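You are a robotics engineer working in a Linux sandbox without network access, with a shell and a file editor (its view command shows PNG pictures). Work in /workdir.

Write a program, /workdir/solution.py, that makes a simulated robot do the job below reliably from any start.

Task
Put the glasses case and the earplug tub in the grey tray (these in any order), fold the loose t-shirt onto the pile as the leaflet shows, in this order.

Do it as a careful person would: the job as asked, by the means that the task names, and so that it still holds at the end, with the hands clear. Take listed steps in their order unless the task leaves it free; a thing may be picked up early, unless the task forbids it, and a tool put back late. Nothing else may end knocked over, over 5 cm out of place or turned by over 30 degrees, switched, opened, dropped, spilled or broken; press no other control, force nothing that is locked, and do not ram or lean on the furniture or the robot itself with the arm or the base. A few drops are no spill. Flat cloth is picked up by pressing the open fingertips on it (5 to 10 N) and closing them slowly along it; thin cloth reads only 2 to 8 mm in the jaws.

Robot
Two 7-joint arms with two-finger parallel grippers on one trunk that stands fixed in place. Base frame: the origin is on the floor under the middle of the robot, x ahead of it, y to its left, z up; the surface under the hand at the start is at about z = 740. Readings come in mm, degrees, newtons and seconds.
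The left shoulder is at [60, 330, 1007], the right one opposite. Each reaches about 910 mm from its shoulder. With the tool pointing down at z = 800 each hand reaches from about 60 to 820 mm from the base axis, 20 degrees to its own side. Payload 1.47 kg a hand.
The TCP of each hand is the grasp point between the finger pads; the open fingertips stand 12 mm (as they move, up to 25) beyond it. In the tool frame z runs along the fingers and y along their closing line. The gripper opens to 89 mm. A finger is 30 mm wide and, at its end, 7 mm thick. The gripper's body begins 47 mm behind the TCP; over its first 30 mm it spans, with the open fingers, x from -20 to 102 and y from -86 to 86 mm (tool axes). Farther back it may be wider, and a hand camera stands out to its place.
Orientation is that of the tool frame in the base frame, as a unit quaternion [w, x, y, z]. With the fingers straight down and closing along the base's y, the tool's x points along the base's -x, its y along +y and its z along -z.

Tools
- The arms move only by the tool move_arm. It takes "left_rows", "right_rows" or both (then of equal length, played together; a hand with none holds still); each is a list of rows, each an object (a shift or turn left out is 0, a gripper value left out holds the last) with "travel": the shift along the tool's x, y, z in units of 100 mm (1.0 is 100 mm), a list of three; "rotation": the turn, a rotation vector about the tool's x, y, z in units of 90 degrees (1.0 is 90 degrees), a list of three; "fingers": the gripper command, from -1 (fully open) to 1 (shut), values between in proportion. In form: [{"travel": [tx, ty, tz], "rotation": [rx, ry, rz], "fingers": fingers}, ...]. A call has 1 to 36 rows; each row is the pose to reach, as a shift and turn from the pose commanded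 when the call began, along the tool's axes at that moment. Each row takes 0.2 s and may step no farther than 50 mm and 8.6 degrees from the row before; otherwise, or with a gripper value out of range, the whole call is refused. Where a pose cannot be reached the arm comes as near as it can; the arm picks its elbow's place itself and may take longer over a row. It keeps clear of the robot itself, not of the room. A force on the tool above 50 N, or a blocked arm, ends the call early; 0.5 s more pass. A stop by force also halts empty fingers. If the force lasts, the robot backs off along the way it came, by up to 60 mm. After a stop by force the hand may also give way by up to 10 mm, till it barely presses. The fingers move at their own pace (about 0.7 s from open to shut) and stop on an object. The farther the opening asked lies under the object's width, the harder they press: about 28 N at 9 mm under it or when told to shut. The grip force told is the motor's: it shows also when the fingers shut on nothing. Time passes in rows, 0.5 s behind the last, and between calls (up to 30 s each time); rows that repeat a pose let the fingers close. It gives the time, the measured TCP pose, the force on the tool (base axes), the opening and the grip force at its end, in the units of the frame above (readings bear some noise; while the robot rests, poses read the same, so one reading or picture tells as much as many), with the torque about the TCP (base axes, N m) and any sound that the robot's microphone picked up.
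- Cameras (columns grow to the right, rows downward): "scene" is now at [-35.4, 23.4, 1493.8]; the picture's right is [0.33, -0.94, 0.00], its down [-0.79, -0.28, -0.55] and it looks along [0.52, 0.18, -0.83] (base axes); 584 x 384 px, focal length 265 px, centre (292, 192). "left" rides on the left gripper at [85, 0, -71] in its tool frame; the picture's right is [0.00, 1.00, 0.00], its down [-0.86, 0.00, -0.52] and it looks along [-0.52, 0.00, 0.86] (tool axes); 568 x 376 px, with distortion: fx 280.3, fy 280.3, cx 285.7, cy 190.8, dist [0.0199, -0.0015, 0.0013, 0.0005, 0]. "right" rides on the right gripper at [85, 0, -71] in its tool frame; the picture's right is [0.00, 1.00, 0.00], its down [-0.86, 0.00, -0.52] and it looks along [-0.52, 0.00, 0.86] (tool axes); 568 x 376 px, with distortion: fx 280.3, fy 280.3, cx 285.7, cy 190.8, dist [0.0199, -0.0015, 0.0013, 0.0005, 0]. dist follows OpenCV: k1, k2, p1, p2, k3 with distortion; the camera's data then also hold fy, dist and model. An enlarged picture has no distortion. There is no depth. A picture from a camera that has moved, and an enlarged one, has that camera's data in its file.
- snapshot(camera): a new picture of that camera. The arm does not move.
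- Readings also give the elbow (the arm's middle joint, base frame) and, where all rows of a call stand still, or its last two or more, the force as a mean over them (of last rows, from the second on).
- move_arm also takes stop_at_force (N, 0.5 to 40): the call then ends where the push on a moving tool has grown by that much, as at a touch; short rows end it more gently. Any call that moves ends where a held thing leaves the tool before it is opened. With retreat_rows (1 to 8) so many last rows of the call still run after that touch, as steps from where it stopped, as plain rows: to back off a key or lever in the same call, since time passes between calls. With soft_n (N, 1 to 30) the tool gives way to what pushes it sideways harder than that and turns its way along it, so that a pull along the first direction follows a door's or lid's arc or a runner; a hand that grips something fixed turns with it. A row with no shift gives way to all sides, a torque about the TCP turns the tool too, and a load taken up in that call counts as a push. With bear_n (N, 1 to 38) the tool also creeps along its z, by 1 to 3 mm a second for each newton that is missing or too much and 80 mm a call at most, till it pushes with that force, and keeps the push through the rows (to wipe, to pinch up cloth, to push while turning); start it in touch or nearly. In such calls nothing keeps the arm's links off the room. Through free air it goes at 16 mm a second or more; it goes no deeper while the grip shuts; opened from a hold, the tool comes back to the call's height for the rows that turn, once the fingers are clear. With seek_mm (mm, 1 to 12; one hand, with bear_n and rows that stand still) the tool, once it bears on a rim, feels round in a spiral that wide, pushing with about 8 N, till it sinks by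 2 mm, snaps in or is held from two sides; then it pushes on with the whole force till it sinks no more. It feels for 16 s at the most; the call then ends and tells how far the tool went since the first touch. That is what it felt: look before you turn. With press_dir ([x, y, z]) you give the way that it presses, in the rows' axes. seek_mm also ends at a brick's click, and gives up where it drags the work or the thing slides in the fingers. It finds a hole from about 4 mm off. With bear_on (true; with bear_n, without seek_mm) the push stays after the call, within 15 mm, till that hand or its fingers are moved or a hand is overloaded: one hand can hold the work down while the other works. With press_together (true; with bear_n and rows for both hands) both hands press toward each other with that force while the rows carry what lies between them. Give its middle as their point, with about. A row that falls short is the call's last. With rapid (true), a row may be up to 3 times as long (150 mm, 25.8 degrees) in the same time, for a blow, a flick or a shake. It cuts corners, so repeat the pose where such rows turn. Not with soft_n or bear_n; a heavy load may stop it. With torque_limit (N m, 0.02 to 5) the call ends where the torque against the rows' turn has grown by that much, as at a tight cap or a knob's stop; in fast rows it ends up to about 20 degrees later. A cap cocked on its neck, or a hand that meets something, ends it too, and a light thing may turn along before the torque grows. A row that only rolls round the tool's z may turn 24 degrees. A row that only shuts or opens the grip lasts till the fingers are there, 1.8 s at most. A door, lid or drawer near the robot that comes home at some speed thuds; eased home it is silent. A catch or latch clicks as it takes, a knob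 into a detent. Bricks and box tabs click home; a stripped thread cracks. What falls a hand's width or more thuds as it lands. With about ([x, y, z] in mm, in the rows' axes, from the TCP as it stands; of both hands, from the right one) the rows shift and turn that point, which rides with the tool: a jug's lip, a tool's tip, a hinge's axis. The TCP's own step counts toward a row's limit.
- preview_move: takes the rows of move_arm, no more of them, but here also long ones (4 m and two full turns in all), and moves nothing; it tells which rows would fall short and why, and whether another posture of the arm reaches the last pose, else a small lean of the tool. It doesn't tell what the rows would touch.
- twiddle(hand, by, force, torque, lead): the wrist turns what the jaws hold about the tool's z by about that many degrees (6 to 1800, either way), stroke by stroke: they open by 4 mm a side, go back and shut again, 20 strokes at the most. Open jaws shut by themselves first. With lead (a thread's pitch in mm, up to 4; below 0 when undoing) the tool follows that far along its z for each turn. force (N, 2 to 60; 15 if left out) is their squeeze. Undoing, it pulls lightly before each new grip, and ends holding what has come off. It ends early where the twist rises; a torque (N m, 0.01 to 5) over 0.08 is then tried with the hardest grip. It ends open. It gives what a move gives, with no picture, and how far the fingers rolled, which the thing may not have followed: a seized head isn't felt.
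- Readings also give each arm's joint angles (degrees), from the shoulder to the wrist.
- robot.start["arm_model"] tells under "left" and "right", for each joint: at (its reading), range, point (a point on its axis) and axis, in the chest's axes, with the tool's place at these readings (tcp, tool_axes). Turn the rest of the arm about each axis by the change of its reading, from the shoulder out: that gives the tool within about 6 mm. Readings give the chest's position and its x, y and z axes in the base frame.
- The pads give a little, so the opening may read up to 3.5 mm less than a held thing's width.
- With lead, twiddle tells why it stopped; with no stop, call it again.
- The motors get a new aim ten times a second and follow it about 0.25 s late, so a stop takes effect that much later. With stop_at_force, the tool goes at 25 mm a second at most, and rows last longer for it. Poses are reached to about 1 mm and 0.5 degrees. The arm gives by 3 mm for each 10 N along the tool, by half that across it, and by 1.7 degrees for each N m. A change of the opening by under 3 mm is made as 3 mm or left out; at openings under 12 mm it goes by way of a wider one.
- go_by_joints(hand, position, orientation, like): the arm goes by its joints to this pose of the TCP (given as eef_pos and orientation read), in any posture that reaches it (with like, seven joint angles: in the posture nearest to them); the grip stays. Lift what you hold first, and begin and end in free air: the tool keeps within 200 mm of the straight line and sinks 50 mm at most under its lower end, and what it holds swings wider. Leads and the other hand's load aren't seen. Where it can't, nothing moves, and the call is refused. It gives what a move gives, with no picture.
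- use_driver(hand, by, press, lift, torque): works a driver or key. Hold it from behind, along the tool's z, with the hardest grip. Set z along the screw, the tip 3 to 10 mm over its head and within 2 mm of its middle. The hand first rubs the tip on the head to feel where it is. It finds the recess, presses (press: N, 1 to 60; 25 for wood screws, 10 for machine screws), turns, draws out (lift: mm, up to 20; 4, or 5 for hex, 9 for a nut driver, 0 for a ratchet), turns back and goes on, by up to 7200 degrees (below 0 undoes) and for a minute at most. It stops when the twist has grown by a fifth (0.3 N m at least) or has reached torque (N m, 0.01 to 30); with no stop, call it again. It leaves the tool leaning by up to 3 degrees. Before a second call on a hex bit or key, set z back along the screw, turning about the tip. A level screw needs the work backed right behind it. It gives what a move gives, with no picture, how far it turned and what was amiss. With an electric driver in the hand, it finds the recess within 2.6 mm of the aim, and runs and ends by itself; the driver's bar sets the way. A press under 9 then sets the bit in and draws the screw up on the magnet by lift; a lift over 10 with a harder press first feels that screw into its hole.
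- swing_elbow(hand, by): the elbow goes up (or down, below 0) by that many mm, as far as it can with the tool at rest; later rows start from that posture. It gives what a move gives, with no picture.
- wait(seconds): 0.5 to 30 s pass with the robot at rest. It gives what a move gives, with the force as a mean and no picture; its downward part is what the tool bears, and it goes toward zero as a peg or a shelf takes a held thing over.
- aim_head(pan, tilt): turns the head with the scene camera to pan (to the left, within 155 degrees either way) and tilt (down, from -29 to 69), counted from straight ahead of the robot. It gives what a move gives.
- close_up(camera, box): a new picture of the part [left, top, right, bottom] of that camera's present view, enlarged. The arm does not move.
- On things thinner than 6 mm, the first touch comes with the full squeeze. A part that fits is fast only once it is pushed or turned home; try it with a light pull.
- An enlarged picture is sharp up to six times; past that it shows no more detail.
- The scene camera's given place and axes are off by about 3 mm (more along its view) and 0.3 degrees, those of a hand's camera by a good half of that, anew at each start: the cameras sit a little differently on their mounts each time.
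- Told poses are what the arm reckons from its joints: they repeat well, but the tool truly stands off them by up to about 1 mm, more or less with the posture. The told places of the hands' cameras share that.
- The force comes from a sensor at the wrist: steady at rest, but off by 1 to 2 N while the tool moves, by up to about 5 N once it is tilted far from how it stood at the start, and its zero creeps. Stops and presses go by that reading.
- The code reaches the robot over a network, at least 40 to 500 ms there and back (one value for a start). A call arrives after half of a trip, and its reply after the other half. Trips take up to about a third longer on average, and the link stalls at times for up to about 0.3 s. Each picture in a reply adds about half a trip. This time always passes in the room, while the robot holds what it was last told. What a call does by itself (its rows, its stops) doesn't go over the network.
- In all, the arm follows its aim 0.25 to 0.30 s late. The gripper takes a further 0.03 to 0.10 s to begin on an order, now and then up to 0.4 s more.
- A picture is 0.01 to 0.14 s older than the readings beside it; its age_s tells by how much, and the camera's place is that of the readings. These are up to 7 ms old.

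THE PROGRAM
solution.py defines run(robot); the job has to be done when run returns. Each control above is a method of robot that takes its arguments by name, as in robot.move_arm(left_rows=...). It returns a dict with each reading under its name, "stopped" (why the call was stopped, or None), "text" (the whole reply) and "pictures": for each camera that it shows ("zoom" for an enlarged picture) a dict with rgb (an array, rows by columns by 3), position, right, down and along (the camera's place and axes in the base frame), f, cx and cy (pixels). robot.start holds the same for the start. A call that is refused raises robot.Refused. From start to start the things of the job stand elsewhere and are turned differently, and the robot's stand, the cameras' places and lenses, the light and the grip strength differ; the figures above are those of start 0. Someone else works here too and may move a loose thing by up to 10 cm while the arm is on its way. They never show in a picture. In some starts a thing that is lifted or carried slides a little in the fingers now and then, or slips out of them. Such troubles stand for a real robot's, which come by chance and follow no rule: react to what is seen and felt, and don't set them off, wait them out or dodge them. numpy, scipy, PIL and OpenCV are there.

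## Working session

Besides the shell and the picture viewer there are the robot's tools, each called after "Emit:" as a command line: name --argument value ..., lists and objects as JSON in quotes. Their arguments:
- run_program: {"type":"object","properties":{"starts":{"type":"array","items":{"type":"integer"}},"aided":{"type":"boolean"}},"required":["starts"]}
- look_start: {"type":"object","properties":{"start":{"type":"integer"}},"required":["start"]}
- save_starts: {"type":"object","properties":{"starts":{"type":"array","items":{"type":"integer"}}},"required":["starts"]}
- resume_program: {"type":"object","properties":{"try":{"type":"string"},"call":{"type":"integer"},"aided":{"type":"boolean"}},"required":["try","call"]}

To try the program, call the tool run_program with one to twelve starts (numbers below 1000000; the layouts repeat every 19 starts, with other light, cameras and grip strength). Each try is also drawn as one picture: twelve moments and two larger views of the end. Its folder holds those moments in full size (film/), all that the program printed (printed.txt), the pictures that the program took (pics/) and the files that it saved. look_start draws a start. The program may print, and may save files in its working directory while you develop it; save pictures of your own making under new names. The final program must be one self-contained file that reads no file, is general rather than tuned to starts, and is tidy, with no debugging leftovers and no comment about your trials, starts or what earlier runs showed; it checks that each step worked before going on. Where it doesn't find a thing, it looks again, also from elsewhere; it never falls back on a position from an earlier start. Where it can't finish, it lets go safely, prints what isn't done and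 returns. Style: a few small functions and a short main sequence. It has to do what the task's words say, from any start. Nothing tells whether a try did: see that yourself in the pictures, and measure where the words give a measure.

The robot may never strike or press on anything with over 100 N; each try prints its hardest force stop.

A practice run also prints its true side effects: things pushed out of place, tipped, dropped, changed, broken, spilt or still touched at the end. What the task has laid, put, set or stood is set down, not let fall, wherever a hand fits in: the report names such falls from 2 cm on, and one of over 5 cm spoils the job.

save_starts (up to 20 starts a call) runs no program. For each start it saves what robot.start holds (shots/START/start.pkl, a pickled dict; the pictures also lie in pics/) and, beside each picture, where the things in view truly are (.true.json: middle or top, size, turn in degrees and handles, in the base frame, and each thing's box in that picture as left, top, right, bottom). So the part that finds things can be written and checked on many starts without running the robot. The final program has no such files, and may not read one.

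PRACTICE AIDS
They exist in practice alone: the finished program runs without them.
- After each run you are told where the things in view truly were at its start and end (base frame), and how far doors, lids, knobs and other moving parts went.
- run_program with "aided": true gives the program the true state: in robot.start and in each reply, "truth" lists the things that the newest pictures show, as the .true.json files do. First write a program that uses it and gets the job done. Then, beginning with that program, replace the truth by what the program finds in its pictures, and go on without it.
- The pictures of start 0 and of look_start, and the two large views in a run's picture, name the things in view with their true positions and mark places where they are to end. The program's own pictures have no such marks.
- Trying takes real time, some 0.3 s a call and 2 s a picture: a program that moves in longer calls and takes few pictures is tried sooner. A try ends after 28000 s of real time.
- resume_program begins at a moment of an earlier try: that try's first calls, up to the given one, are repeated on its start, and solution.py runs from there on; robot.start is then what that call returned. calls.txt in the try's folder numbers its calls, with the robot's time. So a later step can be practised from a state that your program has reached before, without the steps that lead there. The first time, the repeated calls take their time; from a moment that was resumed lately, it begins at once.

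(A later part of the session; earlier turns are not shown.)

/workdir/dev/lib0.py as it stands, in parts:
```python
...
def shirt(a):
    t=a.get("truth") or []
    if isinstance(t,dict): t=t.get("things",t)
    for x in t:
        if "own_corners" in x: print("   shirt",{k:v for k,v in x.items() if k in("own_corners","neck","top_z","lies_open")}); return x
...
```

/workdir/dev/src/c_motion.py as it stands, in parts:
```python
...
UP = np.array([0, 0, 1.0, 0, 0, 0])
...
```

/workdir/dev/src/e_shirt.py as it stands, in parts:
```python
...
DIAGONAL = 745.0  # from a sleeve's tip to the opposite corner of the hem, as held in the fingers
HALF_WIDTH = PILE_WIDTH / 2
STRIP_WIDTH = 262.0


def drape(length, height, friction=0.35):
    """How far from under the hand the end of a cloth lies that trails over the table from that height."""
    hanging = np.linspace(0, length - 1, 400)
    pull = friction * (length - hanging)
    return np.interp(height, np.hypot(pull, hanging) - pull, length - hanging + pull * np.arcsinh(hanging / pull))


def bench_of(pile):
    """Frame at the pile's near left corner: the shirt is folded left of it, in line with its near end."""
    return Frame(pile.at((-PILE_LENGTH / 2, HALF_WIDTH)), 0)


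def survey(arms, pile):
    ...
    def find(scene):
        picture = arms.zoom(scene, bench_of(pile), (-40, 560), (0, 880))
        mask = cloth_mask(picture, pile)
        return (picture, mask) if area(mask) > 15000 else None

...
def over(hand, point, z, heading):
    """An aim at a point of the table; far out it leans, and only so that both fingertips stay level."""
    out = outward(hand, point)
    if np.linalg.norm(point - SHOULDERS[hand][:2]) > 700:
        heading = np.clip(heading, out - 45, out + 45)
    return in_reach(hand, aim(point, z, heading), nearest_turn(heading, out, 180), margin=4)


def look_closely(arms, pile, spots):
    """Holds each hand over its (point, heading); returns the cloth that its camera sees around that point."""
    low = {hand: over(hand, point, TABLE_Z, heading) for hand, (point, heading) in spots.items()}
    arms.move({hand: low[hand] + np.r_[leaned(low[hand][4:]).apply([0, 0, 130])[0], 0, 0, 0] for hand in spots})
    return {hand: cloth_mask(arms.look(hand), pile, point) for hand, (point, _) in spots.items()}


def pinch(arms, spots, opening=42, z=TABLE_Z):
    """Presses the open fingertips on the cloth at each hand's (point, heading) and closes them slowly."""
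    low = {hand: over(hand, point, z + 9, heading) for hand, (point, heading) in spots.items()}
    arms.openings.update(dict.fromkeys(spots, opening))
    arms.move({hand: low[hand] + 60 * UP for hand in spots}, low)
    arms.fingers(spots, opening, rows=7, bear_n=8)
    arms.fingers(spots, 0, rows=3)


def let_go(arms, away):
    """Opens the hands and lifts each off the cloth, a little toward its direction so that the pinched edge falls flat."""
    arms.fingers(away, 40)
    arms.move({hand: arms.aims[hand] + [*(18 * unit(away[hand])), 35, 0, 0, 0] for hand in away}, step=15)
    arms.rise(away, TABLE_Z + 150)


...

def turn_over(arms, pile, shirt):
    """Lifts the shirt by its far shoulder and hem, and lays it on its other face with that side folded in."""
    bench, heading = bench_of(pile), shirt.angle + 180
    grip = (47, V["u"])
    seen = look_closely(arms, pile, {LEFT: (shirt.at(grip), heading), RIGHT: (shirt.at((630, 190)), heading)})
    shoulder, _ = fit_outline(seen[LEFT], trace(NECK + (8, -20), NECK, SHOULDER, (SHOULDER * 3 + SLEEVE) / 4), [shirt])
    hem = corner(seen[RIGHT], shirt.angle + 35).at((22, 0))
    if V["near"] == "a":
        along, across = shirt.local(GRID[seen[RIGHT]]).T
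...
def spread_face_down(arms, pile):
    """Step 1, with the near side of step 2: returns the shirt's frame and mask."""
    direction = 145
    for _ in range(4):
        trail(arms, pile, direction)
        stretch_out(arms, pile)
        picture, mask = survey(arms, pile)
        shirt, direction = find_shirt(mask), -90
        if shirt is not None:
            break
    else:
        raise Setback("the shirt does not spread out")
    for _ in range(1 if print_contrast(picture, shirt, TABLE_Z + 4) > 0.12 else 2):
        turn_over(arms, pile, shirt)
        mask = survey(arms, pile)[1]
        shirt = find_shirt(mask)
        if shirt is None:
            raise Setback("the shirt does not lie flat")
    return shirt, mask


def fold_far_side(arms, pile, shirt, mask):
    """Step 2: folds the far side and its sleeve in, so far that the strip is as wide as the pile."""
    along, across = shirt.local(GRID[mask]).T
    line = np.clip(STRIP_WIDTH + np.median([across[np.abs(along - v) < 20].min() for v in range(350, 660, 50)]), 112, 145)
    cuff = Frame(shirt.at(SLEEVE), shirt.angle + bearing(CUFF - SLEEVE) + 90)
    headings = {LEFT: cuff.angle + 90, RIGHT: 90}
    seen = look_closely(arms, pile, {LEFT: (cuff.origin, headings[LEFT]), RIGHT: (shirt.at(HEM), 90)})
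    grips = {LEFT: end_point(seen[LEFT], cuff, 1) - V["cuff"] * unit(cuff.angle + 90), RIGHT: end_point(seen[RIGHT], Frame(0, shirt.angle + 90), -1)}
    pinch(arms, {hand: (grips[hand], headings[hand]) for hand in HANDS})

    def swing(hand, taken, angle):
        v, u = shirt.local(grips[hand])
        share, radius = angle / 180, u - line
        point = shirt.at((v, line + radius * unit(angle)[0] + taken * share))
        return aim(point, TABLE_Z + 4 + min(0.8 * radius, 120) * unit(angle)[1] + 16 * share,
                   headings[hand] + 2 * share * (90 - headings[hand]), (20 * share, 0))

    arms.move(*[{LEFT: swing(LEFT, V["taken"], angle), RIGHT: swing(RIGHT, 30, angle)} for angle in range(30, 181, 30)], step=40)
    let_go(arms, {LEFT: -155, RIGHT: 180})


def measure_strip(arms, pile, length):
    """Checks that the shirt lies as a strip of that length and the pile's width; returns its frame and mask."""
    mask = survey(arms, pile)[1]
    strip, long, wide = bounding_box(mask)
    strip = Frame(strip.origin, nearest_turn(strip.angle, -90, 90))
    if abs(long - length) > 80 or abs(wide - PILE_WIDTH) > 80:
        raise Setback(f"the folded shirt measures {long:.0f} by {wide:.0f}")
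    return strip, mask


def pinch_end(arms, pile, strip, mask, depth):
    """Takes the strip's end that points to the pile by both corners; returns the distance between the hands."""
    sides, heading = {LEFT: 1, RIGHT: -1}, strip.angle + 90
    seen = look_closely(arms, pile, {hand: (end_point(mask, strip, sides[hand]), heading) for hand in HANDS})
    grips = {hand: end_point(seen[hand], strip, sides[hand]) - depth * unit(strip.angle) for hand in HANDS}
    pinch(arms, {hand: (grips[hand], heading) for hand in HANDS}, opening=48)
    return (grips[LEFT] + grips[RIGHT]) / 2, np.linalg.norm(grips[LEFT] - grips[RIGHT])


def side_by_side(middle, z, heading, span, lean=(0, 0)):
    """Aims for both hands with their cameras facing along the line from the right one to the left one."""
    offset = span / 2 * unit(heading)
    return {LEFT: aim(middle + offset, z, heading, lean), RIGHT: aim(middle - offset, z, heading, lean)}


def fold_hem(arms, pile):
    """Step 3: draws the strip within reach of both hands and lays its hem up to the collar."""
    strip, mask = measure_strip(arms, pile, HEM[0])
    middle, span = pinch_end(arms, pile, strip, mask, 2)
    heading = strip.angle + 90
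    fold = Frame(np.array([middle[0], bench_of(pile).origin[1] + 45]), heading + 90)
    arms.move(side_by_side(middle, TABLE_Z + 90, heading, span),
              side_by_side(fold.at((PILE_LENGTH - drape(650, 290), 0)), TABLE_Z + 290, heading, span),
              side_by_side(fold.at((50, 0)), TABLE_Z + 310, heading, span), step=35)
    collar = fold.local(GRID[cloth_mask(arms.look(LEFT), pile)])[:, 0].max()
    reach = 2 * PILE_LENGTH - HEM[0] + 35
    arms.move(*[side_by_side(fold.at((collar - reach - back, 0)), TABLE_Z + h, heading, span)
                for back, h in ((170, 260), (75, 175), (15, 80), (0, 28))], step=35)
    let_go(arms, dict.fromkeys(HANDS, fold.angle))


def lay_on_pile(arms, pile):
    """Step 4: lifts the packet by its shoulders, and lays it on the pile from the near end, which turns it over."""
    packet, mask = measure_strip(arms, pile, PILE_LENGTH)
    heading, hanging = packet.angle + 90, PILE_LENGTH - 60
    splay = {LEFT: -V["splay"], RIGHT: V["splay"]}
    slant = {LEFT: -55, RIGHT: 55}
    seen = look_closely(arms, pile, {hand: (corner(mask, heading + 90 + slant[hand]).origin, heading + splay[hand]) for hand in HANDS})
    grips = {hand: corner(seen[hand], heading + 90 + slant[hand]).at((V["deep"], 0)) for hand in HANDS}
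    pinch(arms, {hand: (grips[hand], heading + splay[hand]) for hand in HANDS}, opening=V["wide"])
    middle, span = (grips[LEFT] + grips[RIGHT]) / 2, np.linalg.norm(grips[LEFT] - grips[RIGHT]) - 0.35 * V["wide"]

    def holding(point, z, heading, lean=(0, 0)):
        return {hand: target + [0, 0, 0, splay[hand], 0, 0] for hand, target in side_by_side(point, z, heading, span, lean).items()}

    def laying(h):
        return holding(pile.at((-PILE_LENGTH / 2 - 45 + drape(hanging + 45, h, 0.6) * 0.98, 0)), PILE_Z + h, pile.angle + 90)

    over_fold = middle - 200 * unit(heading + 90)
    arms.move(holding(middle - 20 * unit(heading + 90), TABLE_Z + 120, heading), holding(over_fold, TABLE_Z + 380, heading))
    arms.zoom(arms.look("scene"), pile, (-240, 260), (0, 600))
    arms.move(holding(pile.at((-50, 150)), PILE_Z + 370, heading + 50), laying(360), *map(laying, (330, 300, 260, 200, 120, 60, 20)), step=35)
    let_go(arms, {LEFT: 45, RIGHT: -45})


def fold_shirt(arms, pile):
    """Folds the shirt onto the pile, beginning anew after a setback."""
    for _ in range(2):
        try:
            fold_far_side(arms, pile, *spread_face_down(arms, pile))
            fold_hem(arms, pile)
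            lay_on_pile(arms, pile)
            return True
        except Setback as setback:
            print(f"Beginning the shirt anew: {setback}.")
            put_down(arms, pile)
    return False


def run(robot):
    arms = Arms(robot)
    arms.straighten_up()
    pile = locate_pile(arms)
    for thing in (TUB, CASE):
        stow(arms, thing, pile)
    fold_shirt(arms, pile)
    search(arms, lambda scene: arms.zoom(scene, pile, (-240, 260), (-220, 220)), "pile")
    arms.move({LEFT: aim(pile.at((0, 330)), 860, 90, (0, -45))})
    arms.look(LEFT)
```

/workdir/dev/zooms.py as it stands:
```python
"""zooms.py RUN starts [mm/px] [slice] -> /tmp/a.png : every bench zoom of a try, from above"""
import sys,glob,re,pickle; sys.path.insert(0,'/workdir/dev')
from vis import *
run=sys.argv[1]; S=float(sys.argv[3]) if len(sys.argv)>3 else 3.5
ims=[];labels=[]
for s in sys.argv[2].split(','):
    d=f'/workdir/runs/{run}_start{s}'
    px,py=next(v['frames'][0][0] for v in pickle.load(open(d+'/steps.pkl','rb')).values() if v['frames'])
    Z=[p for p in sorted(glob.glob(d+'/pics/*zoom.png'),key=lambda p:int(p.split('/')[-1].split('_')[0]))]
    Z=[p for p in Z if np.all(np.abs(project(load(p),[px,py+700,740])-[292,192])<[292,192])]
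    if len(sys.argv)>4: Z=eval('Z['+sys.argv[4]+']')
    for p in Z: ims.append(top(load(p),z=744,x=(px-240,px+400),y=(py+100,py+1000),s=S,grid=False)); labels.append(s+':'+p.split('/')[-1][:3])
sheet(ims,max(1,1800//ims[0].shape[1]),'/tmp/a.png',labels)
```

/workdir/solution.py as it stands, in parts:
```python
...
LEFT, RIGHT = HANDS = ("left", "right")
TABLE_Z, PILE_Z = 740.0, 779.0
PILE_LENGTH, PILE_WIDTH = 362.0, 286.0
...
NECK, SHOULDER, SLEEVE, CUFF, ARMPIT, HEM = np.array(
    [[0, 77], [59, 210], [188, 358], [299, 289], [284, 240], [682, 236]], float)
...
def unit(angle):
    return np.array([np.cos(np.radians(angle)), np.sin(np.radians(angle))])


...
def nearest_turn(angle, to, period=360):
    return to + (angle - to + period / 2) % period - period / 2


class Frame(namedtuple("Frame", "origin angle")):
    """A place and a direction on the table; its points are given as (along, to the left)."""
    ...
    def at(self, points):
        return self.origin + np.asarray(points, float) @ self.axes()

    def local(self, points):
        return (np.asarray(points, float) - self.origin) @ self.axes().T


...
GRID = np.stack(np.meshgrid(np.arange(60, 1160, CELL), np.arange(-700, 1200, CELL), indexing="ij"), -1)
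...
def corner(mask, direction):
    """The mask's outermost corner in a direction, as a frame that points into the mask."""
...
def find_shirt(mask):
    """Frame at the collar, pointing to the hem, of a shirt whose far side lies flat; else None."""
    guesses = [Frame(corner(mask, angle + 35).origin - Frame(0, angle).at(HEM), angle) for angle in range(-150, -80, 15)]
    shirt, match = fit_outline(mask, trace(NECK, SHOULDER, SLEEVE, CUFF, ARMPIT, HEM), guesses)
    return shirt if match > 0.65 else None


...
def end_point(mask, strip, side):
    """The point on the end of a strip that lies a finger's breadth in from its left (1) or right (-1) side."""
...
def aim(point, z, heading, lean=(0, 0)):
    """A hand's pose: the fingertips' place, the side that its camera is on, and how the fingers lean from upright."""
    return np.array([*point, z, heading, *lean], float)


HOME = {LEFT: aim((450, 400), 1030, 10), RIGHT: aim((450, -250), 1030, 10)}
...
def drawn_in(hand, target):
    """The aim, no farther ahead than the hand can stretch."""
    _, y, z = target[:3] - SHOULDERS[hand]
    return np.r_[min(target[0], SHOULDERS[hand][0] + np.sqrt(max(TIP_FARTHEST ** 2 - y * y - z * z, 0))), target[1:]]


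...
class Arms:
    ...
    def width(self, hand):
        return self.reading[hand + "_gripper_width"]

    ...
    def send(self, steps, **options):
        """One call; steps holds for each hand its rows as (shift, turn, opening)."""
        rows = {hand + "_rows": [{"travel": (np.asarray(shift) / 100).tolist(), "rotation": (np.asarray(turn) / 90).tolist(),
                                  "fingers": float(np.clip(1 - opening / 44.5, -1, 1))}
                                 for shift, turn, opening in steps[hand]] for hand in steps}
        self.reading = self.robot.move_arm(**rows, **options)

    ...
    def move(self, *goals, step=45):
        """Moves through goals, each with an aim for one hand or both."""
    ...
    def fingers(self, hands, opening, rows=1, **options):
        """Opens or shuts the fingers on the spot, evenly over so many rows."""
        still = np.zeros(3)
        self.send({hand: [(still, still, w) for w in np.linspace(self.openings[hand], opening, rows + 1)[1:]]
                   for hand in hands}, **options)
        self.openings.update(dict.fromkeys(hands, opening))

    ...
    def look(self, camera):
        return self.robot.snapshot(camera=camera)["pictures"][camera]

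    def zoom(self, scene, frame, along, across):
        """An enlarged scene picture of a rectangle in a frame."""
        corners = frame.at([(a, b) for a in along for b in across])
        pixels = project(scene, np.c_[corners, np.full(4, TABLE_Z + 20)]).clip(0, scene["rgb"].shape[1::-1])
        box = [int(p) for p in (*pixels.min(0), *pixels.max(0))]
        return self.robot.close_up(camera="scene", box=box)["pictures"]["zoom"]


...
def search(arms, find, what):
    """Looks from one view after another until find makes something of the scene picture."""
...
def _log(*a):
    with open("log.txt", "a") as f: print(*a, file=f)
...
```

View /tmp/a.png

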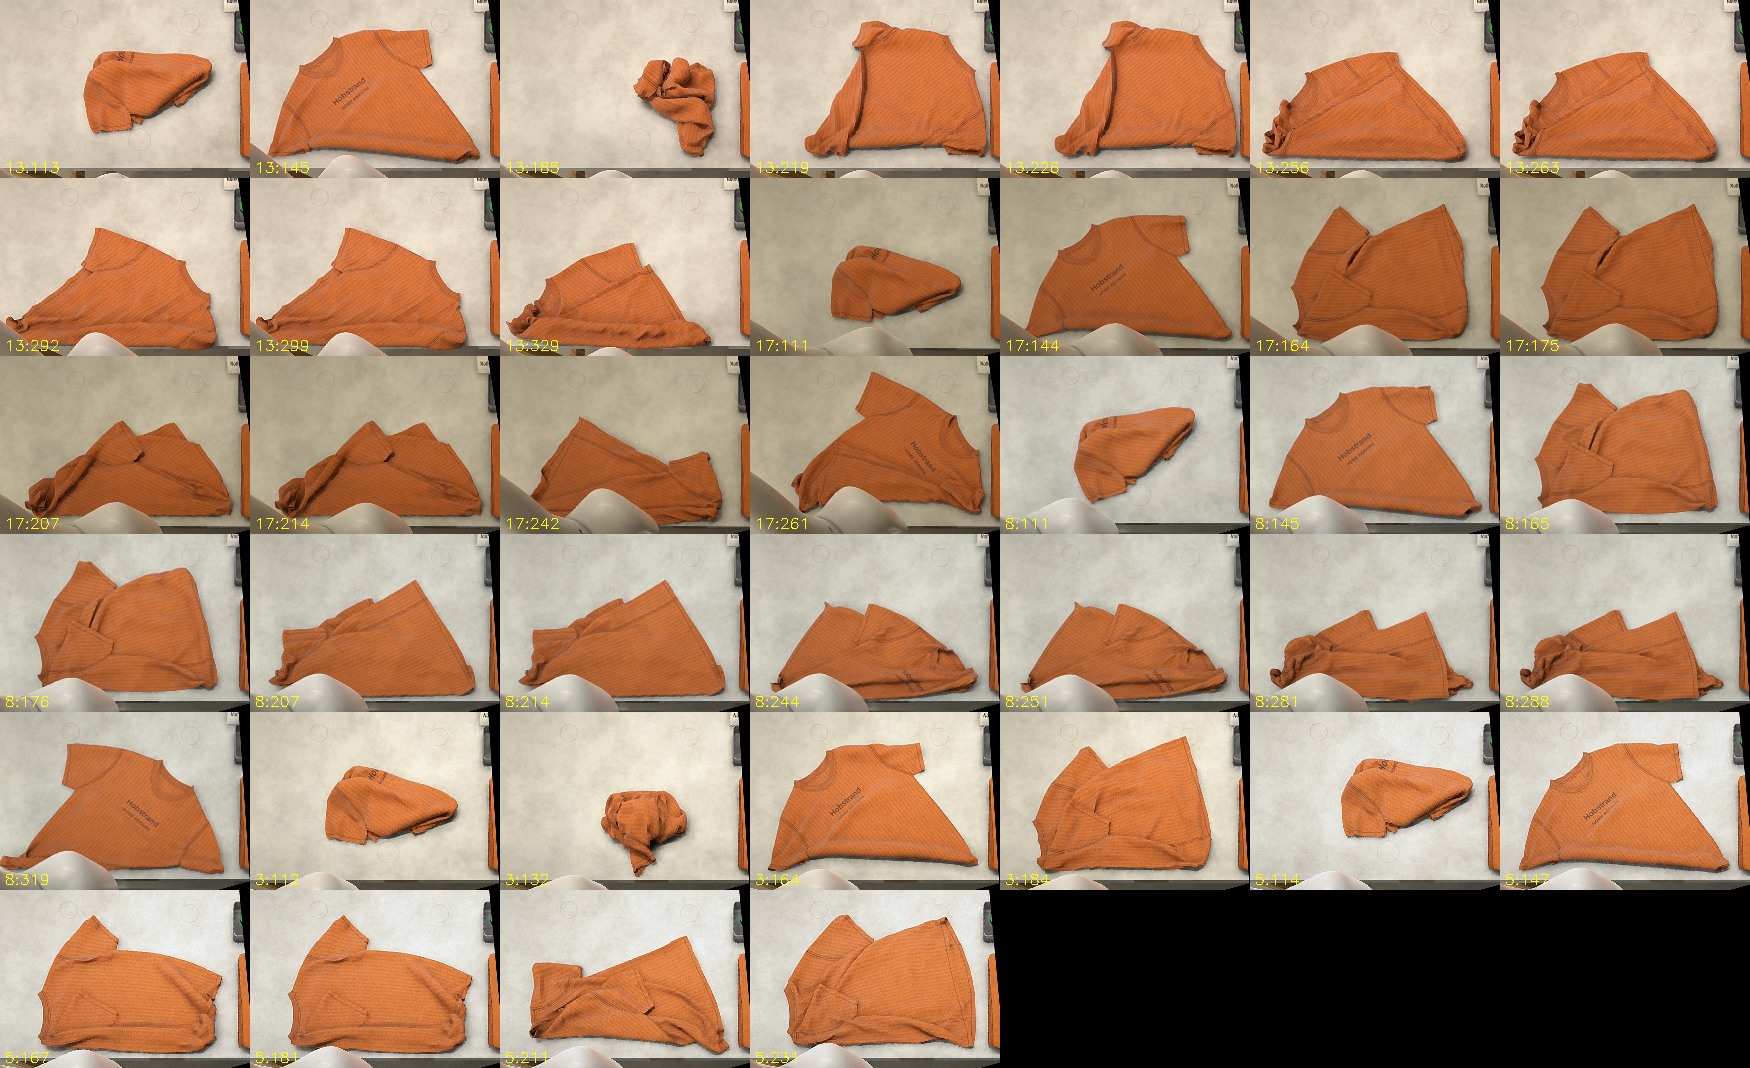

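```bash
cd /workdir; cp -r dev/src dev/src_027; python3 - <<'E'
import re
p='dev/src/e_shirt.py'; s=open(p).read()
def sub(name,new):
    global s
    m=re.search(rf'^def {name}\(.*?(?=^def |^# -----|\Z)',s,re.S|re.M); assert m,name
    s=s[:m.start()]+new.strip('\n')+'\n\n\n'+s[m.end():] if new else s[:m.start()]+s[m.end():]
s=s.replace('''HALF_WIDTH = PILE_WIDTH / 2
STRIP_WIDTH = 262.0
''','''HALF_WIDTH = PILE_WIDTH / 2
FOLD = 133.0  # from the shirt's middle line to a folded side, which spreads a little later on
GATHERED = 18.0  # how much cloth a pinch takes in from either side
''')
sub('bench_of','''
def bench_of(pile):
    """Frame at the near right corner of the folding place: left of the pile and not too near the shoulders."""
    return Frame(np.maximum(pile.at((-PILE_LENGTH / 2, HALF_WIDTH)), (285, -5)), 0)
''')
s=s.replace("arms.zoom(scene, bench_of(pile), (-40, 560), (0, 880))","arms.zoom(scene, pile, (-220, 420), (HALF_WIDTH, 1080))")
s=s.replace('''    arms.fingers(spots, opening, rows=7, bear_n=8)
    arms.fingers(spots, 0, rows=3)''','''    arms.fingers(spots, opening, rows=7, bear_n=8)
    if V["fast"]:
        ws = [*np.linspace(opening, 14, 5)[1:], 0, 0, 0, 0]
        arms.send({hand: [((0.02 * (k + 1), 0, 0), np.zeros(3), w) for k, w in enumerate(ws)] for hand in spots})
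        arms.openings.update(dict.fromkeys(spots, 0))
    else:
        arms.fingers(spots, 0, rows=3)''')
sub('turn_over','''
def pinch_side(arms, pile, shirt, out):
    """Takes the far side by the sleeve's upper edge and the hem's corner; returns where the cloth leaves each hand."""
    heading = shirt.angle + 180
    edge = np.interp(out, (SHOULDER[1], SLEEVE[1]), (SHOULDER[0], SLEEVE[0]))
    seen = look_closely(arms, pile, {LEFT: (shirt.at((edge, out)), heading), RIGHT: (shirt.at(HEM), heading)})
    along, across = shirt.local(GRID[seen[LEFT]]).T
    grips = {LEFT: np.array([along[np.abs(across - out) < 4].min() + 20, out]),
             RIGHT: shirt.local(corner(seen[RIGHT], shirt.angle + 35).origin) - (20, 8)}
    pinch(arms, {hand: (shirt.at(grips[hand]), heading) for hand in HANDS}, opening=2 * GATHERED)
    return {hand: grips[hand] - (0, GATHERED) for hand in HANDS}


def swing_in(arms, shirt, grips, side, fold, arc):
    """Carries the held side (1 far, -1 near) in over the fold line; the arc is in shares of the flap's width."""
    def waypoint(hand, out, up):
        v, u = grips[hand]
        flap = u - fold - V["take"]
        return aim(shirt.at((v, side * (fold + out * flap))), TABLE_Z + 16 + up * flap, shirt.angle + 180,
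                   (side * 10 * (1 - out), 0))

    arms.move(*[{hand: waypoint(hand, *point) for hand in HANDS} for point in arc], step=25)
    let_go(arms, dict.fromkeys(HANDS, 90 + side * 90))


def turn_over(arms, pile, shirt):
    """Lifts the shirt by its far side, and lays it on its other face with that side folded in."""
    bench = bench_of(pile)
    grips = pinch_side(arms, pile, shirt, V["near_u"])
    goal = Frame(bench.at((10 + FOLD, 45 + HEM[0])), -90)
    span, drop = np.linalg.norm(grips[LEFT] - grips[RIGHT]), grips[LEFT][1] - grips[RIGHT][1]

    def hanging(h, tip):
        heights = {LEFT: h, RIGHT: h - drop * min(h / 200, 1)}
        return {hand: drawn_in(hand, aim(goal.at((v, tip - drape(u + SLEEVE[1], heights[hand], 0.5))),
                                         TABLE_Z + heights[hand], 90, (h / 14, 0))) for hand, (v, u) in grips.items()}

    length, start = grips[LEFT][1] + SLEEVE[1], bench.at((150, 65))
    arms.move({LEFT: aim(start + span * unit(65), TABLE_Z + 240, 65), RIGHT: aim(start, TABLE_Z + 210, 90)},
              hanging(length + 30, 270), hanging(length + 20, SLEEVE[1] + 30),
              *[hanging(h, SLEEVE[1] + 20 * h / length) for h in length * np.array([0.95, 0.85, 0.7, 0.5, 0.3, 0.12])], step=40)
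    swing_in(arms, goal, grips, -1, FOLD, V["near_arc"])
''')
sub('fold_far_side','''
def fold_far_side(arms, pile, shirt, mask):
    """Step 2: folds the far side and its sleeve in, so far that the strip is as wide as the pile."""
    along, across = shirt.local(GRID[mask]).T
    near_side = np.median([across[np.abs(along - v) < 20].min() for v in range(150, 660, 50)])
    grips = pinch_side(arms, pile, shirt, V["far_u"])
    swing_in(arms, shirt, grips, 1, np.clip(2 * FOLD + near_side, FOLD - 15, FOLD + 15),
             [(0.8, 0.45), (0.4, 0.75), (-0.1, 0.8), (-0.6, 0.55), (-0.9, 0.25), (-1, 0)])
''')
sub('pinch_end','''
def pinch_end(arms, pile, strip, mask, depth, opening):
    """Takes the end that a strip points to by both corners; returns the middle between the hands and their distance."""
    heading = nearest_turn(strip.angle + 90, 0, 180)
    sides = {hand: side * np.sign(unit(strip.angle + 90)[0]) for hand, side in ((LEFT, 1), (RIGHT, -1))}
    seen = look_closely(arms, pile, {hand: (end_point(mask, strip, sides[hand]), heading) for hand in HANDS})
    grips = {hand: end_point(seen[hand], strip, sides[hand]) - depth * unit(strip.angle) for hand in HANDS}
    pinch(arms, {hand: (grips[hand], heading) for hand in HANDS}, opening)
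    return (grips[LEFT] + grips[RIGHT]) / 2, np.linalg.norm(grips[LEFT] - grips[RIGHT])
''')
s=s.replace('''    middle, span = pinch_end(arms, pile, strip, mask, 2)
    heading = strip.angle + 90
    fold = Frame(np.array([middle[0], bench_of(pile).origin[1] + 45]), heading + 90)''','''    middle, span = pinch_end(arms, pile, strip, mask, 2, 48)
    heading, span = strip.angle + 90, span + V["taut"]
    fold = Frame(np.array([middle[0], pile.origin[1] + HALF_WIDTH + 45]), heading + 90)''')
s=s.replace("reach = 2 * PILE_LENGTH - HEM[0] + 35","reach = 55")
sub('lay_on_pile','''
def lay_on_pile(arms, pile):
    """Step 4: lifts the packet by its shoulders, and draws it onto the pile over the near end, which turns it over."""
    packet, mask = measure_strip(arms, pile, PILE_LENGTH)
    heading, packet = packet.angle + 90, Frame(packet.origin, packet.angle + 180)
    along = packet.local(GRID[mask])[:, 0]
    middle, span = pinch_end(arms, pile, packet, mask, V["deep"], V["wide"])
    hanging = packet.local(middle)[0] - along.min() - V["wide"] / 2
    end = -np.ptp(along) / 2

    def laying(share):
        h = share * hanging
        return side_by_side(pile.at((end - 30 * share + drape(hanging, h, 0.6), 0)), PILE_Z + max(h, V["low"]), pile.angle + 90, span)

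    arms.move(*[side_by_side(middle - back * unit(packet.angle), TABLE_Z + h, heading, span)
                for back, h in ((20, 110), (110, 260), (200, hanging + 90))], step=35)
    arms.move(side_by_side(pile.at((-90, 130)), PILE_Z + hanging + 55, heading + 55, span), laying(1.15), step=30)
    arms.zoom(arms.look("scene"), pile, (-240, 260), (-200, 200))
    arms.move(*map(laying, (0.93, 0.85, 0.7, 0.5, 0.3, 0.15, 0)), step=20)
    arms.zoom(arms.look("scene"), pile, (-240, 260), (-200, 200))
    let_go(arms, dict.fromkeys(HANDS, 0))
''')
s=s.replace("    for _ in range(2):\n        try:\n            fold_far","    for _ in range(1):\n        try:\n            fold_far")
s=s.replace("shirt, direction = find_shirt(mask), -90","shirt, direction = find_shirt(mask), 0")
s=s.replace('''    arms.move({LEFT: aim(pile.at((0, 330)), 860, 90, (0, -45))})
    arms.look(LEFT)
''','''    stereo(arms, "pile", RIGHT, pile.at((0, 60)), 90, 1040)
''')
s=s.replace('''def fold_shirt(''','''def stereo(arms, name, hand, point, heading, z=1030):
    _log("  stereo", name, _N[0])
    for dx, dy in ((-40, -40), (-40, 40), (40, 40), (40, -40)):
        arms.move({hand: aim(point + (dx, dy), z, heading)})
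        arms.look(hand)
    arms.move(HOME)


def fold_shirt(''')
s=s.replace('''    if abs(long - length) > 80''','''    stereo(arms, "strip" if length > 500 else "packet", LEFT, strip.origin + (70, 80 if length > 500 else 0), 0)
    _log("  size", round(long), round(wide))
    if abs(long - length) > 80''')
open(p,'w').write(s)
E
cat > dev/variants.py <<'E'

LOW=[(0.4,0.75),(-0.2,0.55),(-0.7,0.25),(-1,0)]; HIGH=[(0.4,0.8),(-0.1,0.9),(-0.7,0.7),(-1.15,0.45),(-1,0)]
V=dict(fast=1,take=10,near_u=265,far_u=265,near_arc=LOW,taut=8,deep=15,wide=56,low=20)
S=dict(fast=0); U2=dict(near_u=295,far_u=295); U0=dict(near_u=245,far_u=245); H=dict(near_arc=HIGH); P2=dict(deep=8,wide=64); P3=dict(deep=24,wide=44)
VARIANTS={0:{},1:S|P2,2:U2,13:U2|H|S|P2,17:H|P3,5:U0|S,3:U0|H|P2,8:U2|H|P3,4:dict(near_u=320,far_u=325),6:dict(near_u=320,far_u=340)|H|S|P3}
E
sed -i 's/^VALUES=.*/VALUES="find_pile fit_tray find_thing find_shirt print_contrast end_point corner pinch_side pinch_end"/' dev/build.py
python3 dev/build.py dev; sed -n '/^def fold_hem/,/^def lay_on/p' solution.py
```

```text
907 lines
def fold_hem(arms, pile):
    """Step 3: draws the strip within reach of both hands and lays its hem up to the collar."""
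    strip, mask = measure_strip(arms, pile, HEM[0])
    middle, span = pinch_end(arms, pile, strip, mask, 2, 48)
    heading, span = strip.angle + 90, span + V["taut"]
    fold = Frame(np.array([middle[0], pile.origin[1] + HALF_WIDTH + 45]), heading + 90)
    arms.move(side_by_side(middle, TABLE_Z + 90, heading, span),
              side_by_side(fold.at((PILE_LENGTH - drape(650, 290), 0)), TABLE_Z + 290, heading, span),
              side_by_side(fold.at((50, 0)), TABLE_Z + 310, heading, span), step=35)
    collar = fold.local(GRID[cloth_mask(arms.look(LEFT), pile)])[:, 0].max()
    reach = 55
    arms.move(*[side_by_side(fold.at((collar - reach - back, 0)), TABLE_Z + h, heading, span)
                for back, h in ((170, 260), (75, 175), (15, 80), (0, 28))], step=35)
    let_go(arms, dict.fromkeys(HANDS, fold.angle))


def lay_on_pile(arms, pile):
```

```bash
cd /workdir; python3 - <<'E'
p='dev/src/e_shirt.py'; s=open(p).read()
s=s.replace('''    arms.move(*map(laying, (0.93, 0.85, 0.7, 0.5, 0.3, 0.15, 0)), step=20)''','''    arms.move({hand: target - 0.25 * hanging * UP for hand, target in laying(1.15).items()},
              *map(laying, (0.85, 0.7, 0.5, 0.3, 0.15, 0)), step=20)''')
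open(p,'w').write(s)
E
python3 dev/build.py dev
```

```text
908 lines
```

Emit:
run_program --starts '[0,1,2,13,17,5,3,8,4,6]' --aided true

```text
start 0: the program ran to its end; ended at 466 s after 228 calls; force stops 0; side effects: none; picture: runs/028_start0/film.png
truly, at the start (base frame, mm): glasses case middle [378.0, -100.0, 799.0], turned -78.0 degrees; grey tray inside top [718.0, -80.0, 744.0], turned -90.0 degrees; earplug tub middle [488.0, -80.0, 796.0], turned -90.0 degrees; orange work t-shirt middle [486.0, 316.0, 761.0], its own corners (two of the hem, then the upper outer ends) [[383.0, 340.0, 761.0], [433.0, 302.0, 759.0], [383.0, 331.0, 741.0], [348.0, 510.0, 741.0]], the middle of its top edge [558.0, 447.0, 741.0], 25% lying open; folded work t-shirt middle [452.0, -114.0, 769.0], turned -89.0 degrees; folded work t-shirt middle [469.0, -109.0, 749.0], turned -91.0 degrees
truly, at the end (base frame, mm): glasses case middle [715.0, -116.0, 764.0], turned -90.0 degrees; earplug tub middle [712.0, 4.0, 761.0], turned -13.0 degrees; orange work t-shirt middle [409.0, 297.0, 754.0], its own corners (two of the hem, then the upper outer ends) [[325.0, 448.0, 763.0], [523.0, 453.0, 770.0], [472.0, 366.0, 757.0], [316.0, 349.0, 744.0]], the middle of its top edge [407.0, 468.0, 742.0], 29% lying open
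Beginning the shirt anew: an arm stopped short: out of reach.
EXC Setback('an arm stopped short: out of reach')
rt 1706 calls 228

start 1: the program ran to its end; ended at 379 s after 198 calls; force stops 0; side effects: none; picture: runs/028_start1/film.png
truly, at the start (base frame, mm): glasses case middle [328.0, -250.0, 799.0], turned -78.0 degrees; grey tray inside top [668.0, -230.0, 744.0], turned -90.0 degrees; earplug tub middle [438.0, -230.0, 796.0], turned -90.0 degrees; orange work t-shirt middle [458.0, 262.0, 761.0], its own corners (two of the hem, then the upper outer ends) [[353.0, 258.0, 761.0], [410.0, 234.0, 759.0], [355.0, 250.0, 741.0], [274.0, 413.0, 741.0]], the middle of its top edge [493.0, 407.0, 741.0], 25% lying open; folded work t-shirt middle [402.0, -264.0, 769.0], turned -89.0 degrees; folded work t-shirt middle [419.0, -259.0, 749.0], turned -91.0 degrees; grey tray middle [668.0, -230.0, 755.0], turned -90.0 degrees
truly, at the end (base frame, mm): glasses case middle [671.0, -266.0, 764.0], turned -91.0 degrees; grey tray inside top [668.0, -230.0, 744.0], turned -90.0 degrees; earplug tub middle [672.0, -146.0, 761.0], turned -11.0 degrees; orange work t-shirt middle [498.0, 213.0, 766.0], its own corners (two of the hem, then the upper outer ends) [[442.0, 334.0, 788.0], [603.0, 170.0, 777.0], [441.0, 218.0, 759.0], [575.0, 223.0, 752.0]], the middle of its top edge [514.0, 284.0, 741.0], 17% lying open; folded work t-shirt middle [402.0, -264.0, 769.0], turned -89.0 degrees; folded work t-shirt middle [419.0, -259.0, 749.0], turned -91.0 degrees; grey tray middle [668.0, -230.0, 755.0], turned -90.0 degrees
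Beginning the shirt anew: a hand holds no cloth.
rt 1407 calls 198

start 2: the program ran to its end; ended at 360 s after 161 calls; force stops 0; side effects: none; picture: runs/028_start2/film.png
truly, at the start (base frame, mm): glasses case middle [478.0, -200.0, 799.0], turned -78.0 degrees; grey tray inside top [818.0, -180.0, 744.0], turned -90.0 degrees; earplug tub middle [588.0, -180.0, 796.0], turned -90.0 degrees; orange work t-shirt middle [664.0, 274.0, 761.0], its own corners (two of the hem, then the upper outer ends) [[560.0, 276.0, 761.0], [615.0, 249.0, 759.0], [561.0, 267.0, 741.0], [489.0, 434.0, 741.0]], the middle of its top edge [707.0, 418.0, 741.0], 25% lying open; folded work t-shirt middle [552.0, -214.0, 769.0], turned -89.0 degrees; folded work t-shirt middle [569.0, -209.0, 749.0], turned -91.0 degrees
truly, at the end (base frame, mm): glasses case middle [813.0, -216.0, 764.0], turned -90.0 degrees; grey tray inside top [818.0, -180.0, 744.0], turned -90.0 degrees; earplug tub middle [811.0, -91.0, 761.0], turned -13.0 degrees; orange work t-shirt middle [542.0, 410.0, 750.0], its own corners (two of the hem, then the upper outer ends) [[666.0, 95.0, 742.0], [450.0, 90.0, 751.0], [502.0, 527.0, 767.0], [706.0, 560.0, 741.0]], the middle of its top edge [542.0, 599.0, 763.0], 58% lying open; folded work t-shirt middle [552.0, -214.0, 769.0], turned -89.0 degrees; folded work t-shirt middle [569.0, -209.0, 749.0], turned -91.0 degrees
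Beginning the shirt anew: the shirt does not lie flat.
rt 1084 calls 161

start 13: the program ran to its end; ended at 419 s after 194 calls; force stops 0; side effects: none; picture: runs/028_start13/film.png
truly, at the start (base frame, mm): glasses case middle [428.0, -100.0, 799.0], turned -78.0 degrees; grey tray inside top [768.0, -80.0, 744.0], turned -90.0 degrees; earplug tub middle [538.0, -80.0, 796.0], turned -90.0 degrees; orange work t-shirt middle [578.0, 365.0, 761.0], its own corners (two of the hem, then the upper outer ends) [[476.0, 391.0, 761.0], [524.0, 352.0, 759.0], [476.0, 382.0, 741.0], [443.0, 562.0, 741.0]], the middle of its top edge [652.0, 495.0, 741.0], 25% lying open; folded work t-shirt middle [502.0, -114.0, 769.0], turned -89.0 degrees; folded work t-shirt middle [519.0, -109.0, 749.0], turned -91.0 degrees; grey tray middle [768.0, -80.0, 755.0], turned -90.0 degrees
truly, at the end (base frame, mm): glasses case middle [764.0, -117.0, 764.0], turned -91.0 degrees; grey tray inside top [768.0, -80.0, 744.0], turned -90.0 degrees; earplug tub middle [762.0, 4.0, 761.0], turned -12.0 degrees; orange work t-shirt middle [504.0, 446.0, 749.0], its own corners (two of the hem, then the upper outer ends) [[340.0, 165.0, 744.0], [629.0, 122.0, 742.0], [733.0, 608.0, 746.0], [486.0, 606.0, 745.0]], the middle of its top edge [494.0, 631.0, 742.0], 59% lying open; folded work t-shirt middle [502.0, -114.0, 769.0], turned -89.0 degrees; folded work t-shirt middle [519.0, -109.0, 749.0], turned -91.0 degrees
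Beginning the shirt anew: the shirt does not lie flat.
rt 1462 calls 194

start 17: the program ran to its end; ended at 420 s after 224 calls; force stops 0; side effects: none; picture: runs/028_start17/film.png
truly, at the start (base frame, mm): glasses case middle [327.0, -91.0, 799.0], turned -78.0 degrees; grey tray inside top [668.0, -80.0, 744.0], turned -90.0 degrees; earplug tub middle [437.0, -71.0, 796.0], turned -90.0 degrees; orange work t-shirt middle [417.0, 388.0, 761.0], its own corners (two of the hem, then the upper outer ends) [[324.0, 437.0, 761.0], [362.0, 388.0, 759.0], [322.0, 428.0, 741.0], [333.0, 610.0, 741.0]], the middle of its top edge [520.0, 496.0, 741.0], 25% lying open; folded work t-shirt middle [400.0, -105.0, 769.0], turned -89.0 degrees; folded work t-shirt middle [418.0, -99.0, 749.0], turned -91.0 degrees; grey tray middle [668.0, -80.0, 755.0], turned -90.0 degrees
truly, at the end (base frame, mm): glasses case middle [669.0, -116.0, 764.0], turned -90.0 degrees; grey tray inside top [668.0, -80.0, 744.0], turned -90.0 degrees; earplug tub middle [669.0, 4.0, 761.0], turned -12.0 degrees; orange work t-shirt middle [438.0, 317.0, 753.0], its own corners (two of the hem, then the upper outer ends) [[523.0, 491.0, 755.0], [379.0, 489.0, 756.0], [395.0, 346.0, 751.0], [550.0, 389.0, 752.0]], the middle of its top edge [419.0, 482.0, 742.0], 26% lying open; folded work t-shirt middle [400.0, -105.0, 769.0], turned -89.0 degrees; folded work t-shirt middle [418.0, -99.0, 749.0], turned -91.0 degrees; grey tray middle [668.0, -80.0, 755.0], turned -90.0 degrees
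Beginning the shirt anew: an arm stopped short: stopped in row 3 (left hand): the arm was blocked (arm near the other arm); the commanded pose is now the measured one.
rt 1453 calls 224

start 5: the program ran to its end; ended at 485 s after 233 calls; force stops 0; side effects: none; picture: runs/028_start5/film.png
truly, at the start (base frame, mm): glasses case middle [377.0, -197.0, 799.0], turned -77.0 degrees; grey tray inside top [718.0, -180.0, 744.0], turned -90.0 degrees; earplug tub middle [487.0, -176.0, 796.0], turned -89.0 degrees; orange work t-shirt middle [536.0, 233.0, 761.0], its own corners (two of the hem, then the upper outer ends) [[438.0, 270.0, 761.0], [481.0, 226.0, 759.0], [437.0, 262.0, 741.0], [426.0, 444.0, 741.0]], the middle of its top edge [625.0, 354.0, 741.0], 25% lying open; folded work t-shirt middle [451.0, -210.0, 769.0], turned -88.0 degrees; folded work t-shirt middle [468.0, -204.0, 749.0], turned -91.0 degrees; grey tray middle [718.0, -180.0, 755.0], turned -90.0 degrees
truly, at the end (base frame, mm): glasses case middle [715.0, -216.0, 764.0], turned -90.0 degrees; grey tray inside top [718.0, -180.0, 744.0], turned -90.0 degrees; earplug tub middle [716.0, -94.0, 761.0], turned -11.0 degrees; orange work t-shirt middle [341.0, -185.0, 789.0], its own corners (two of the hem, then the upper outer ends) [[225.0, -280.0, 719.0], [590.0, -325.0, 793.0], [202.0, -115.0, 686.0], [264.0, -39.0, 772.0]], the middle of its top edge [497.0, -97.0, 791.0], 26% lying open; folded work t-shirt middle [451.0, -210.0, 769.0], turned -88.0 degrees; folded work t-shirt middle [468.0, -204.0, 749.0], turned -91.0 degrees; grey tray middle [718.0, -180.0, 755.0], turned -90.0 degrees
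rt 1666 calls 233

start 3: the program ran to its end; ended at 259 s after 144 calls; force stops 0; side effects: none; picture: runs/028_start3/film.png
truly, at the start (base frame, mm): glasses case middle [378.0, -250.0, 799.0], turned -78.0 degrees; grey tray inside top [718.0, -230.0, 744.0], turned -90.0 degrees; earplug tub middle [488.0, -230.0, 796.0], turned -90.0 degrees; orange work t-shirt middle [500.0, 237.0, 761.0], its own corners (two of the hem, then the upper outer ends) [[409.0, 288.0, 761.0], [445.0, 238.0, 759.0], [406.0, 280.0, 741.0], [422.0, 461.0, 741.0]], the middle of its top edge [606.0, 343.0, 741.0], 25% lying open; folded work t-shirt middle [452.0, -264.0, 769.0], turned -89.0 degrees; folded work t-shirt middle [469.0, -259.0, 749.0], turned -91.0 degrees; grey tray middle [718.0, -230.0, 755.0], turned -90.0 degrees
truly, at the end (base frame, mm): glasses case middle [718.0, -266.0, 764.0], turned -90.0 degrees; grey tray inside top [718.0, -230.0, 744.0], turned -90.0 degrees; earplug tub middle [720.0, -146.0, 761.0], turned -12.0 degrees; orange work t-shirt middle [421.0, 362.0, 747.0], its own corners (two of the hem, then the upper outer ends) [[598.0, 347.0, 742.0], [347.0, 19.0, 742.0], [655.0, 163.0, 744.0], [305.0, 754.0, 751.0]], the middle of its top edge [584.0, 524.0, 742.0], 57% lying open; folded work t-shirt middle [452.0, -264.0, 769.0], turned -89.0 degrees; folded work t-shirt middle [469.0, -259.0, 749.0], turned -91.0 degrees; grey tray middle [718.0, -230.0, 755.0], turned -90.0 degrees
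Beginning the shirt anew: no cloth where a corner should be.
rt 713 calls 144

start 8: the program ran to its end; ended at 281 s after 161 calls; force stops 0; side effects: none; picture: runs/028_start8/film.png
truly, at the start (base frame, mm): glasses case middle [328.0, -248.0, 799.0], turned -78.0 degrees; grey tray inside top [668.0, -230.0, 744.0], turned -90.0 degrees; earplug tub middle [438.0, -228.0, 796.0], turned -90.0 degrees; orange work t-shirt middle [462.0, 264.0, 761.0], its own corners (two of the hem, then the upper outer ends) [[357.0, 268.0, 761.0], [412.0, 240.0, 759.0], [358.0, 260.0, 741.0], [290.0, 428.0, 741.0]], the middle of its top edge [508.0, 406.0, 741.0], 25% lying open; folded work t-shirt middle [401.0, -262.0, 769.0], turned -89.0 degrees; folded work t-shirt middle [419.0, -257.0, 749.0], turned -91.0 degrees; grey tray middle [668.0, -230.0, 755.0], turned -90.0 degrees
truly, at the end (base frame, mm): glasses case middle [667.0, -265.0, 764.0], turned -90.0 degrees; grey tray inside top [668.0, -230.0, 744.0], turned -90.0 degrees; earplug tub middle [666.0, -143.0, 761.0], turned -11.0 degrees; orange work t-shirt middle [482.0, 383.0, 750.0], its own corners (two of the hem, then the upper outer ends) [[668.0, 54.0, 742.0], [350.0, 73.0, 746.0], [443.0, 517.0, 765.0], [735.0, 510.0, 741.0]], the middle of its top edge [423.0, 565.0, 742.0], 62% lying open; folded work t-shirt middle [401.0, -262.0, 769.0], turned -89.0 degrees; folded work t-shirt middle [419.0, -257.0, 749.0], turned -91.0 degrees; grey tray middle [668.0, -230.0, 755.0], turned -90.0 degrees
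Beginning the shirt anew: the shirt does not lie flat.
rt 1111 calls 161

start 4: the program ran to its end; ended at 299 s after 160 calls; force stops 0; side effects: none; picture: runs/028_start4/film.png
truly, at the start (base frame, mm): glasses case middle [328.0, -200.0, 799.0], turned -78.0 degrees; grey tray inside top [668.0, -180.0, 744.0], turned -90.0 degrees; earplug tub middle [438.0, -180.0, 796.0], turned -90.0 degrees; orange work t-shirt middle [438.0, 301.0, 761.0], its own corners (two of the hem, then the upper outer ends) [[339.0, 336.0, 761.0], [383.0, 293.0, 759.0], [338.0, 327.0, 741.0], [321.0, 508.0, 741.0]], the middle of its top edge [524.0, 424.0, 741.0], 25% lying open; folded work t-shirt middle [402.0, -214.0, 769.0], turned -89.0 degrees; folded work t-shirt middle [419.0, -209.0, 749.0], turned -91.0 degrees
truly, at the end (base frame, mm): glasses case middle [668.0, -216.0, 764.0], turned -90.0 degrees; grey tray inside top [668.0, -180.0, 744.0], turned -90.0 degrees; earplug tub middle [666.0, -95.0, 761.0], turned -12.0 degrees; orange work t-shirt middle [475.0, 382.0, 751.0], its own corners (two of the hem, then the upper outer ends) [[668.0, 70.0, 742.0], [340.0, 90.0, 748.0], [420.0, 527.0, 751.0], [734.0, 493.0, 741.0]], the middle of its top edge [414.0, 559.0, 742.0], 59% lying open; folded work t-shirt middle [402.0, -214.0, 769.0], turned -89.0 degrees; folded work t-shirt middle [419.0, -209.0, 749.0], turned -91.0 degrees; grey tray middle [668.0, -180.0, 755.0], turned -90.0 degrees; t-shirt leaflet middle [839.0, -235.0, 873.0], turned -90.0 degrees
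Beginning the shirt anew: the shirt does not lie flat.
rt 1051 calls 160

start 6: the program ran to its end; ended at 304 s after 160 calls; force stops 0; side effects: none; picture: runs/028_start6/film.png
truly, at the start (base frame, mm): glasses case middle [427.0, -228.0, 799.0], turned -77.0 degrees; grey tray inside top [768.0, -230.0, 744.0], turned -90.0 degrees; earplug tub middle [537.0, -207.0, 796.0], turned -89.0 degrees; orange work t-shirt middle [487.0, 246.0, 761.0], its own corners (two of the hem, then the upper outer ends) [[387.0, 279.0, 761.0], [432.0, 237.0, 759.0], [386.0, 271.0, 741.0], [367.0, 452.0, 741.0]], the middle of its top edge [571.0, 370.0, 741.0], 25% lying open; folded work t-shirt middle [501.0, -241.0, 769.0], turned -88.0 degrees; folded work t-shirt middle [518.0, -235.0, 749.0], turned -91.0 degrees
truly, at the end (base frame, mm): glasses case middle [766.0, -268.0, 764.0], turned -90.0 degrees; grey tray inside top [768.0, -230.0, 744.0], turned -90.0 degrees; earplug tub middle [764.0, -146.0, 761.0], turned -11.0 degrees; orange work t-shirt middle [503.0, 389.0, 750.0], its own corners (two of the hem, then the upper outer ends) [[666.0, 57.0, 742.0], [343.0, 80.0, 745.0], [492.0, 538.0, 747.0], [725.0, 522.0, 741.0]], the middle of its top edge [441.0, 605.0, 742.0], 60% lying open; folded work t-shirt middle [501.0, -241.0, 769.0], turned -88.0 degrees; folded work t-shirt middle [518.0, -235.0, 749.0], turned -91.0 degrees; grey tray middle [768.0, -230.0, 755.0], turned -90.0 degrees
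Beginning the shirt anew: the shirt does not lie flat.
rt 1188 calls 160
```

```bash
cd /workdir; sed -i 's/\[px,py+700,740\]/[px,py+800,740]/' dev/zooms.py; python3 dev/zooms.py 028 0,1,17,5,2,13,3,8,4,6 3.0 1:
```

```text
(no output)
```

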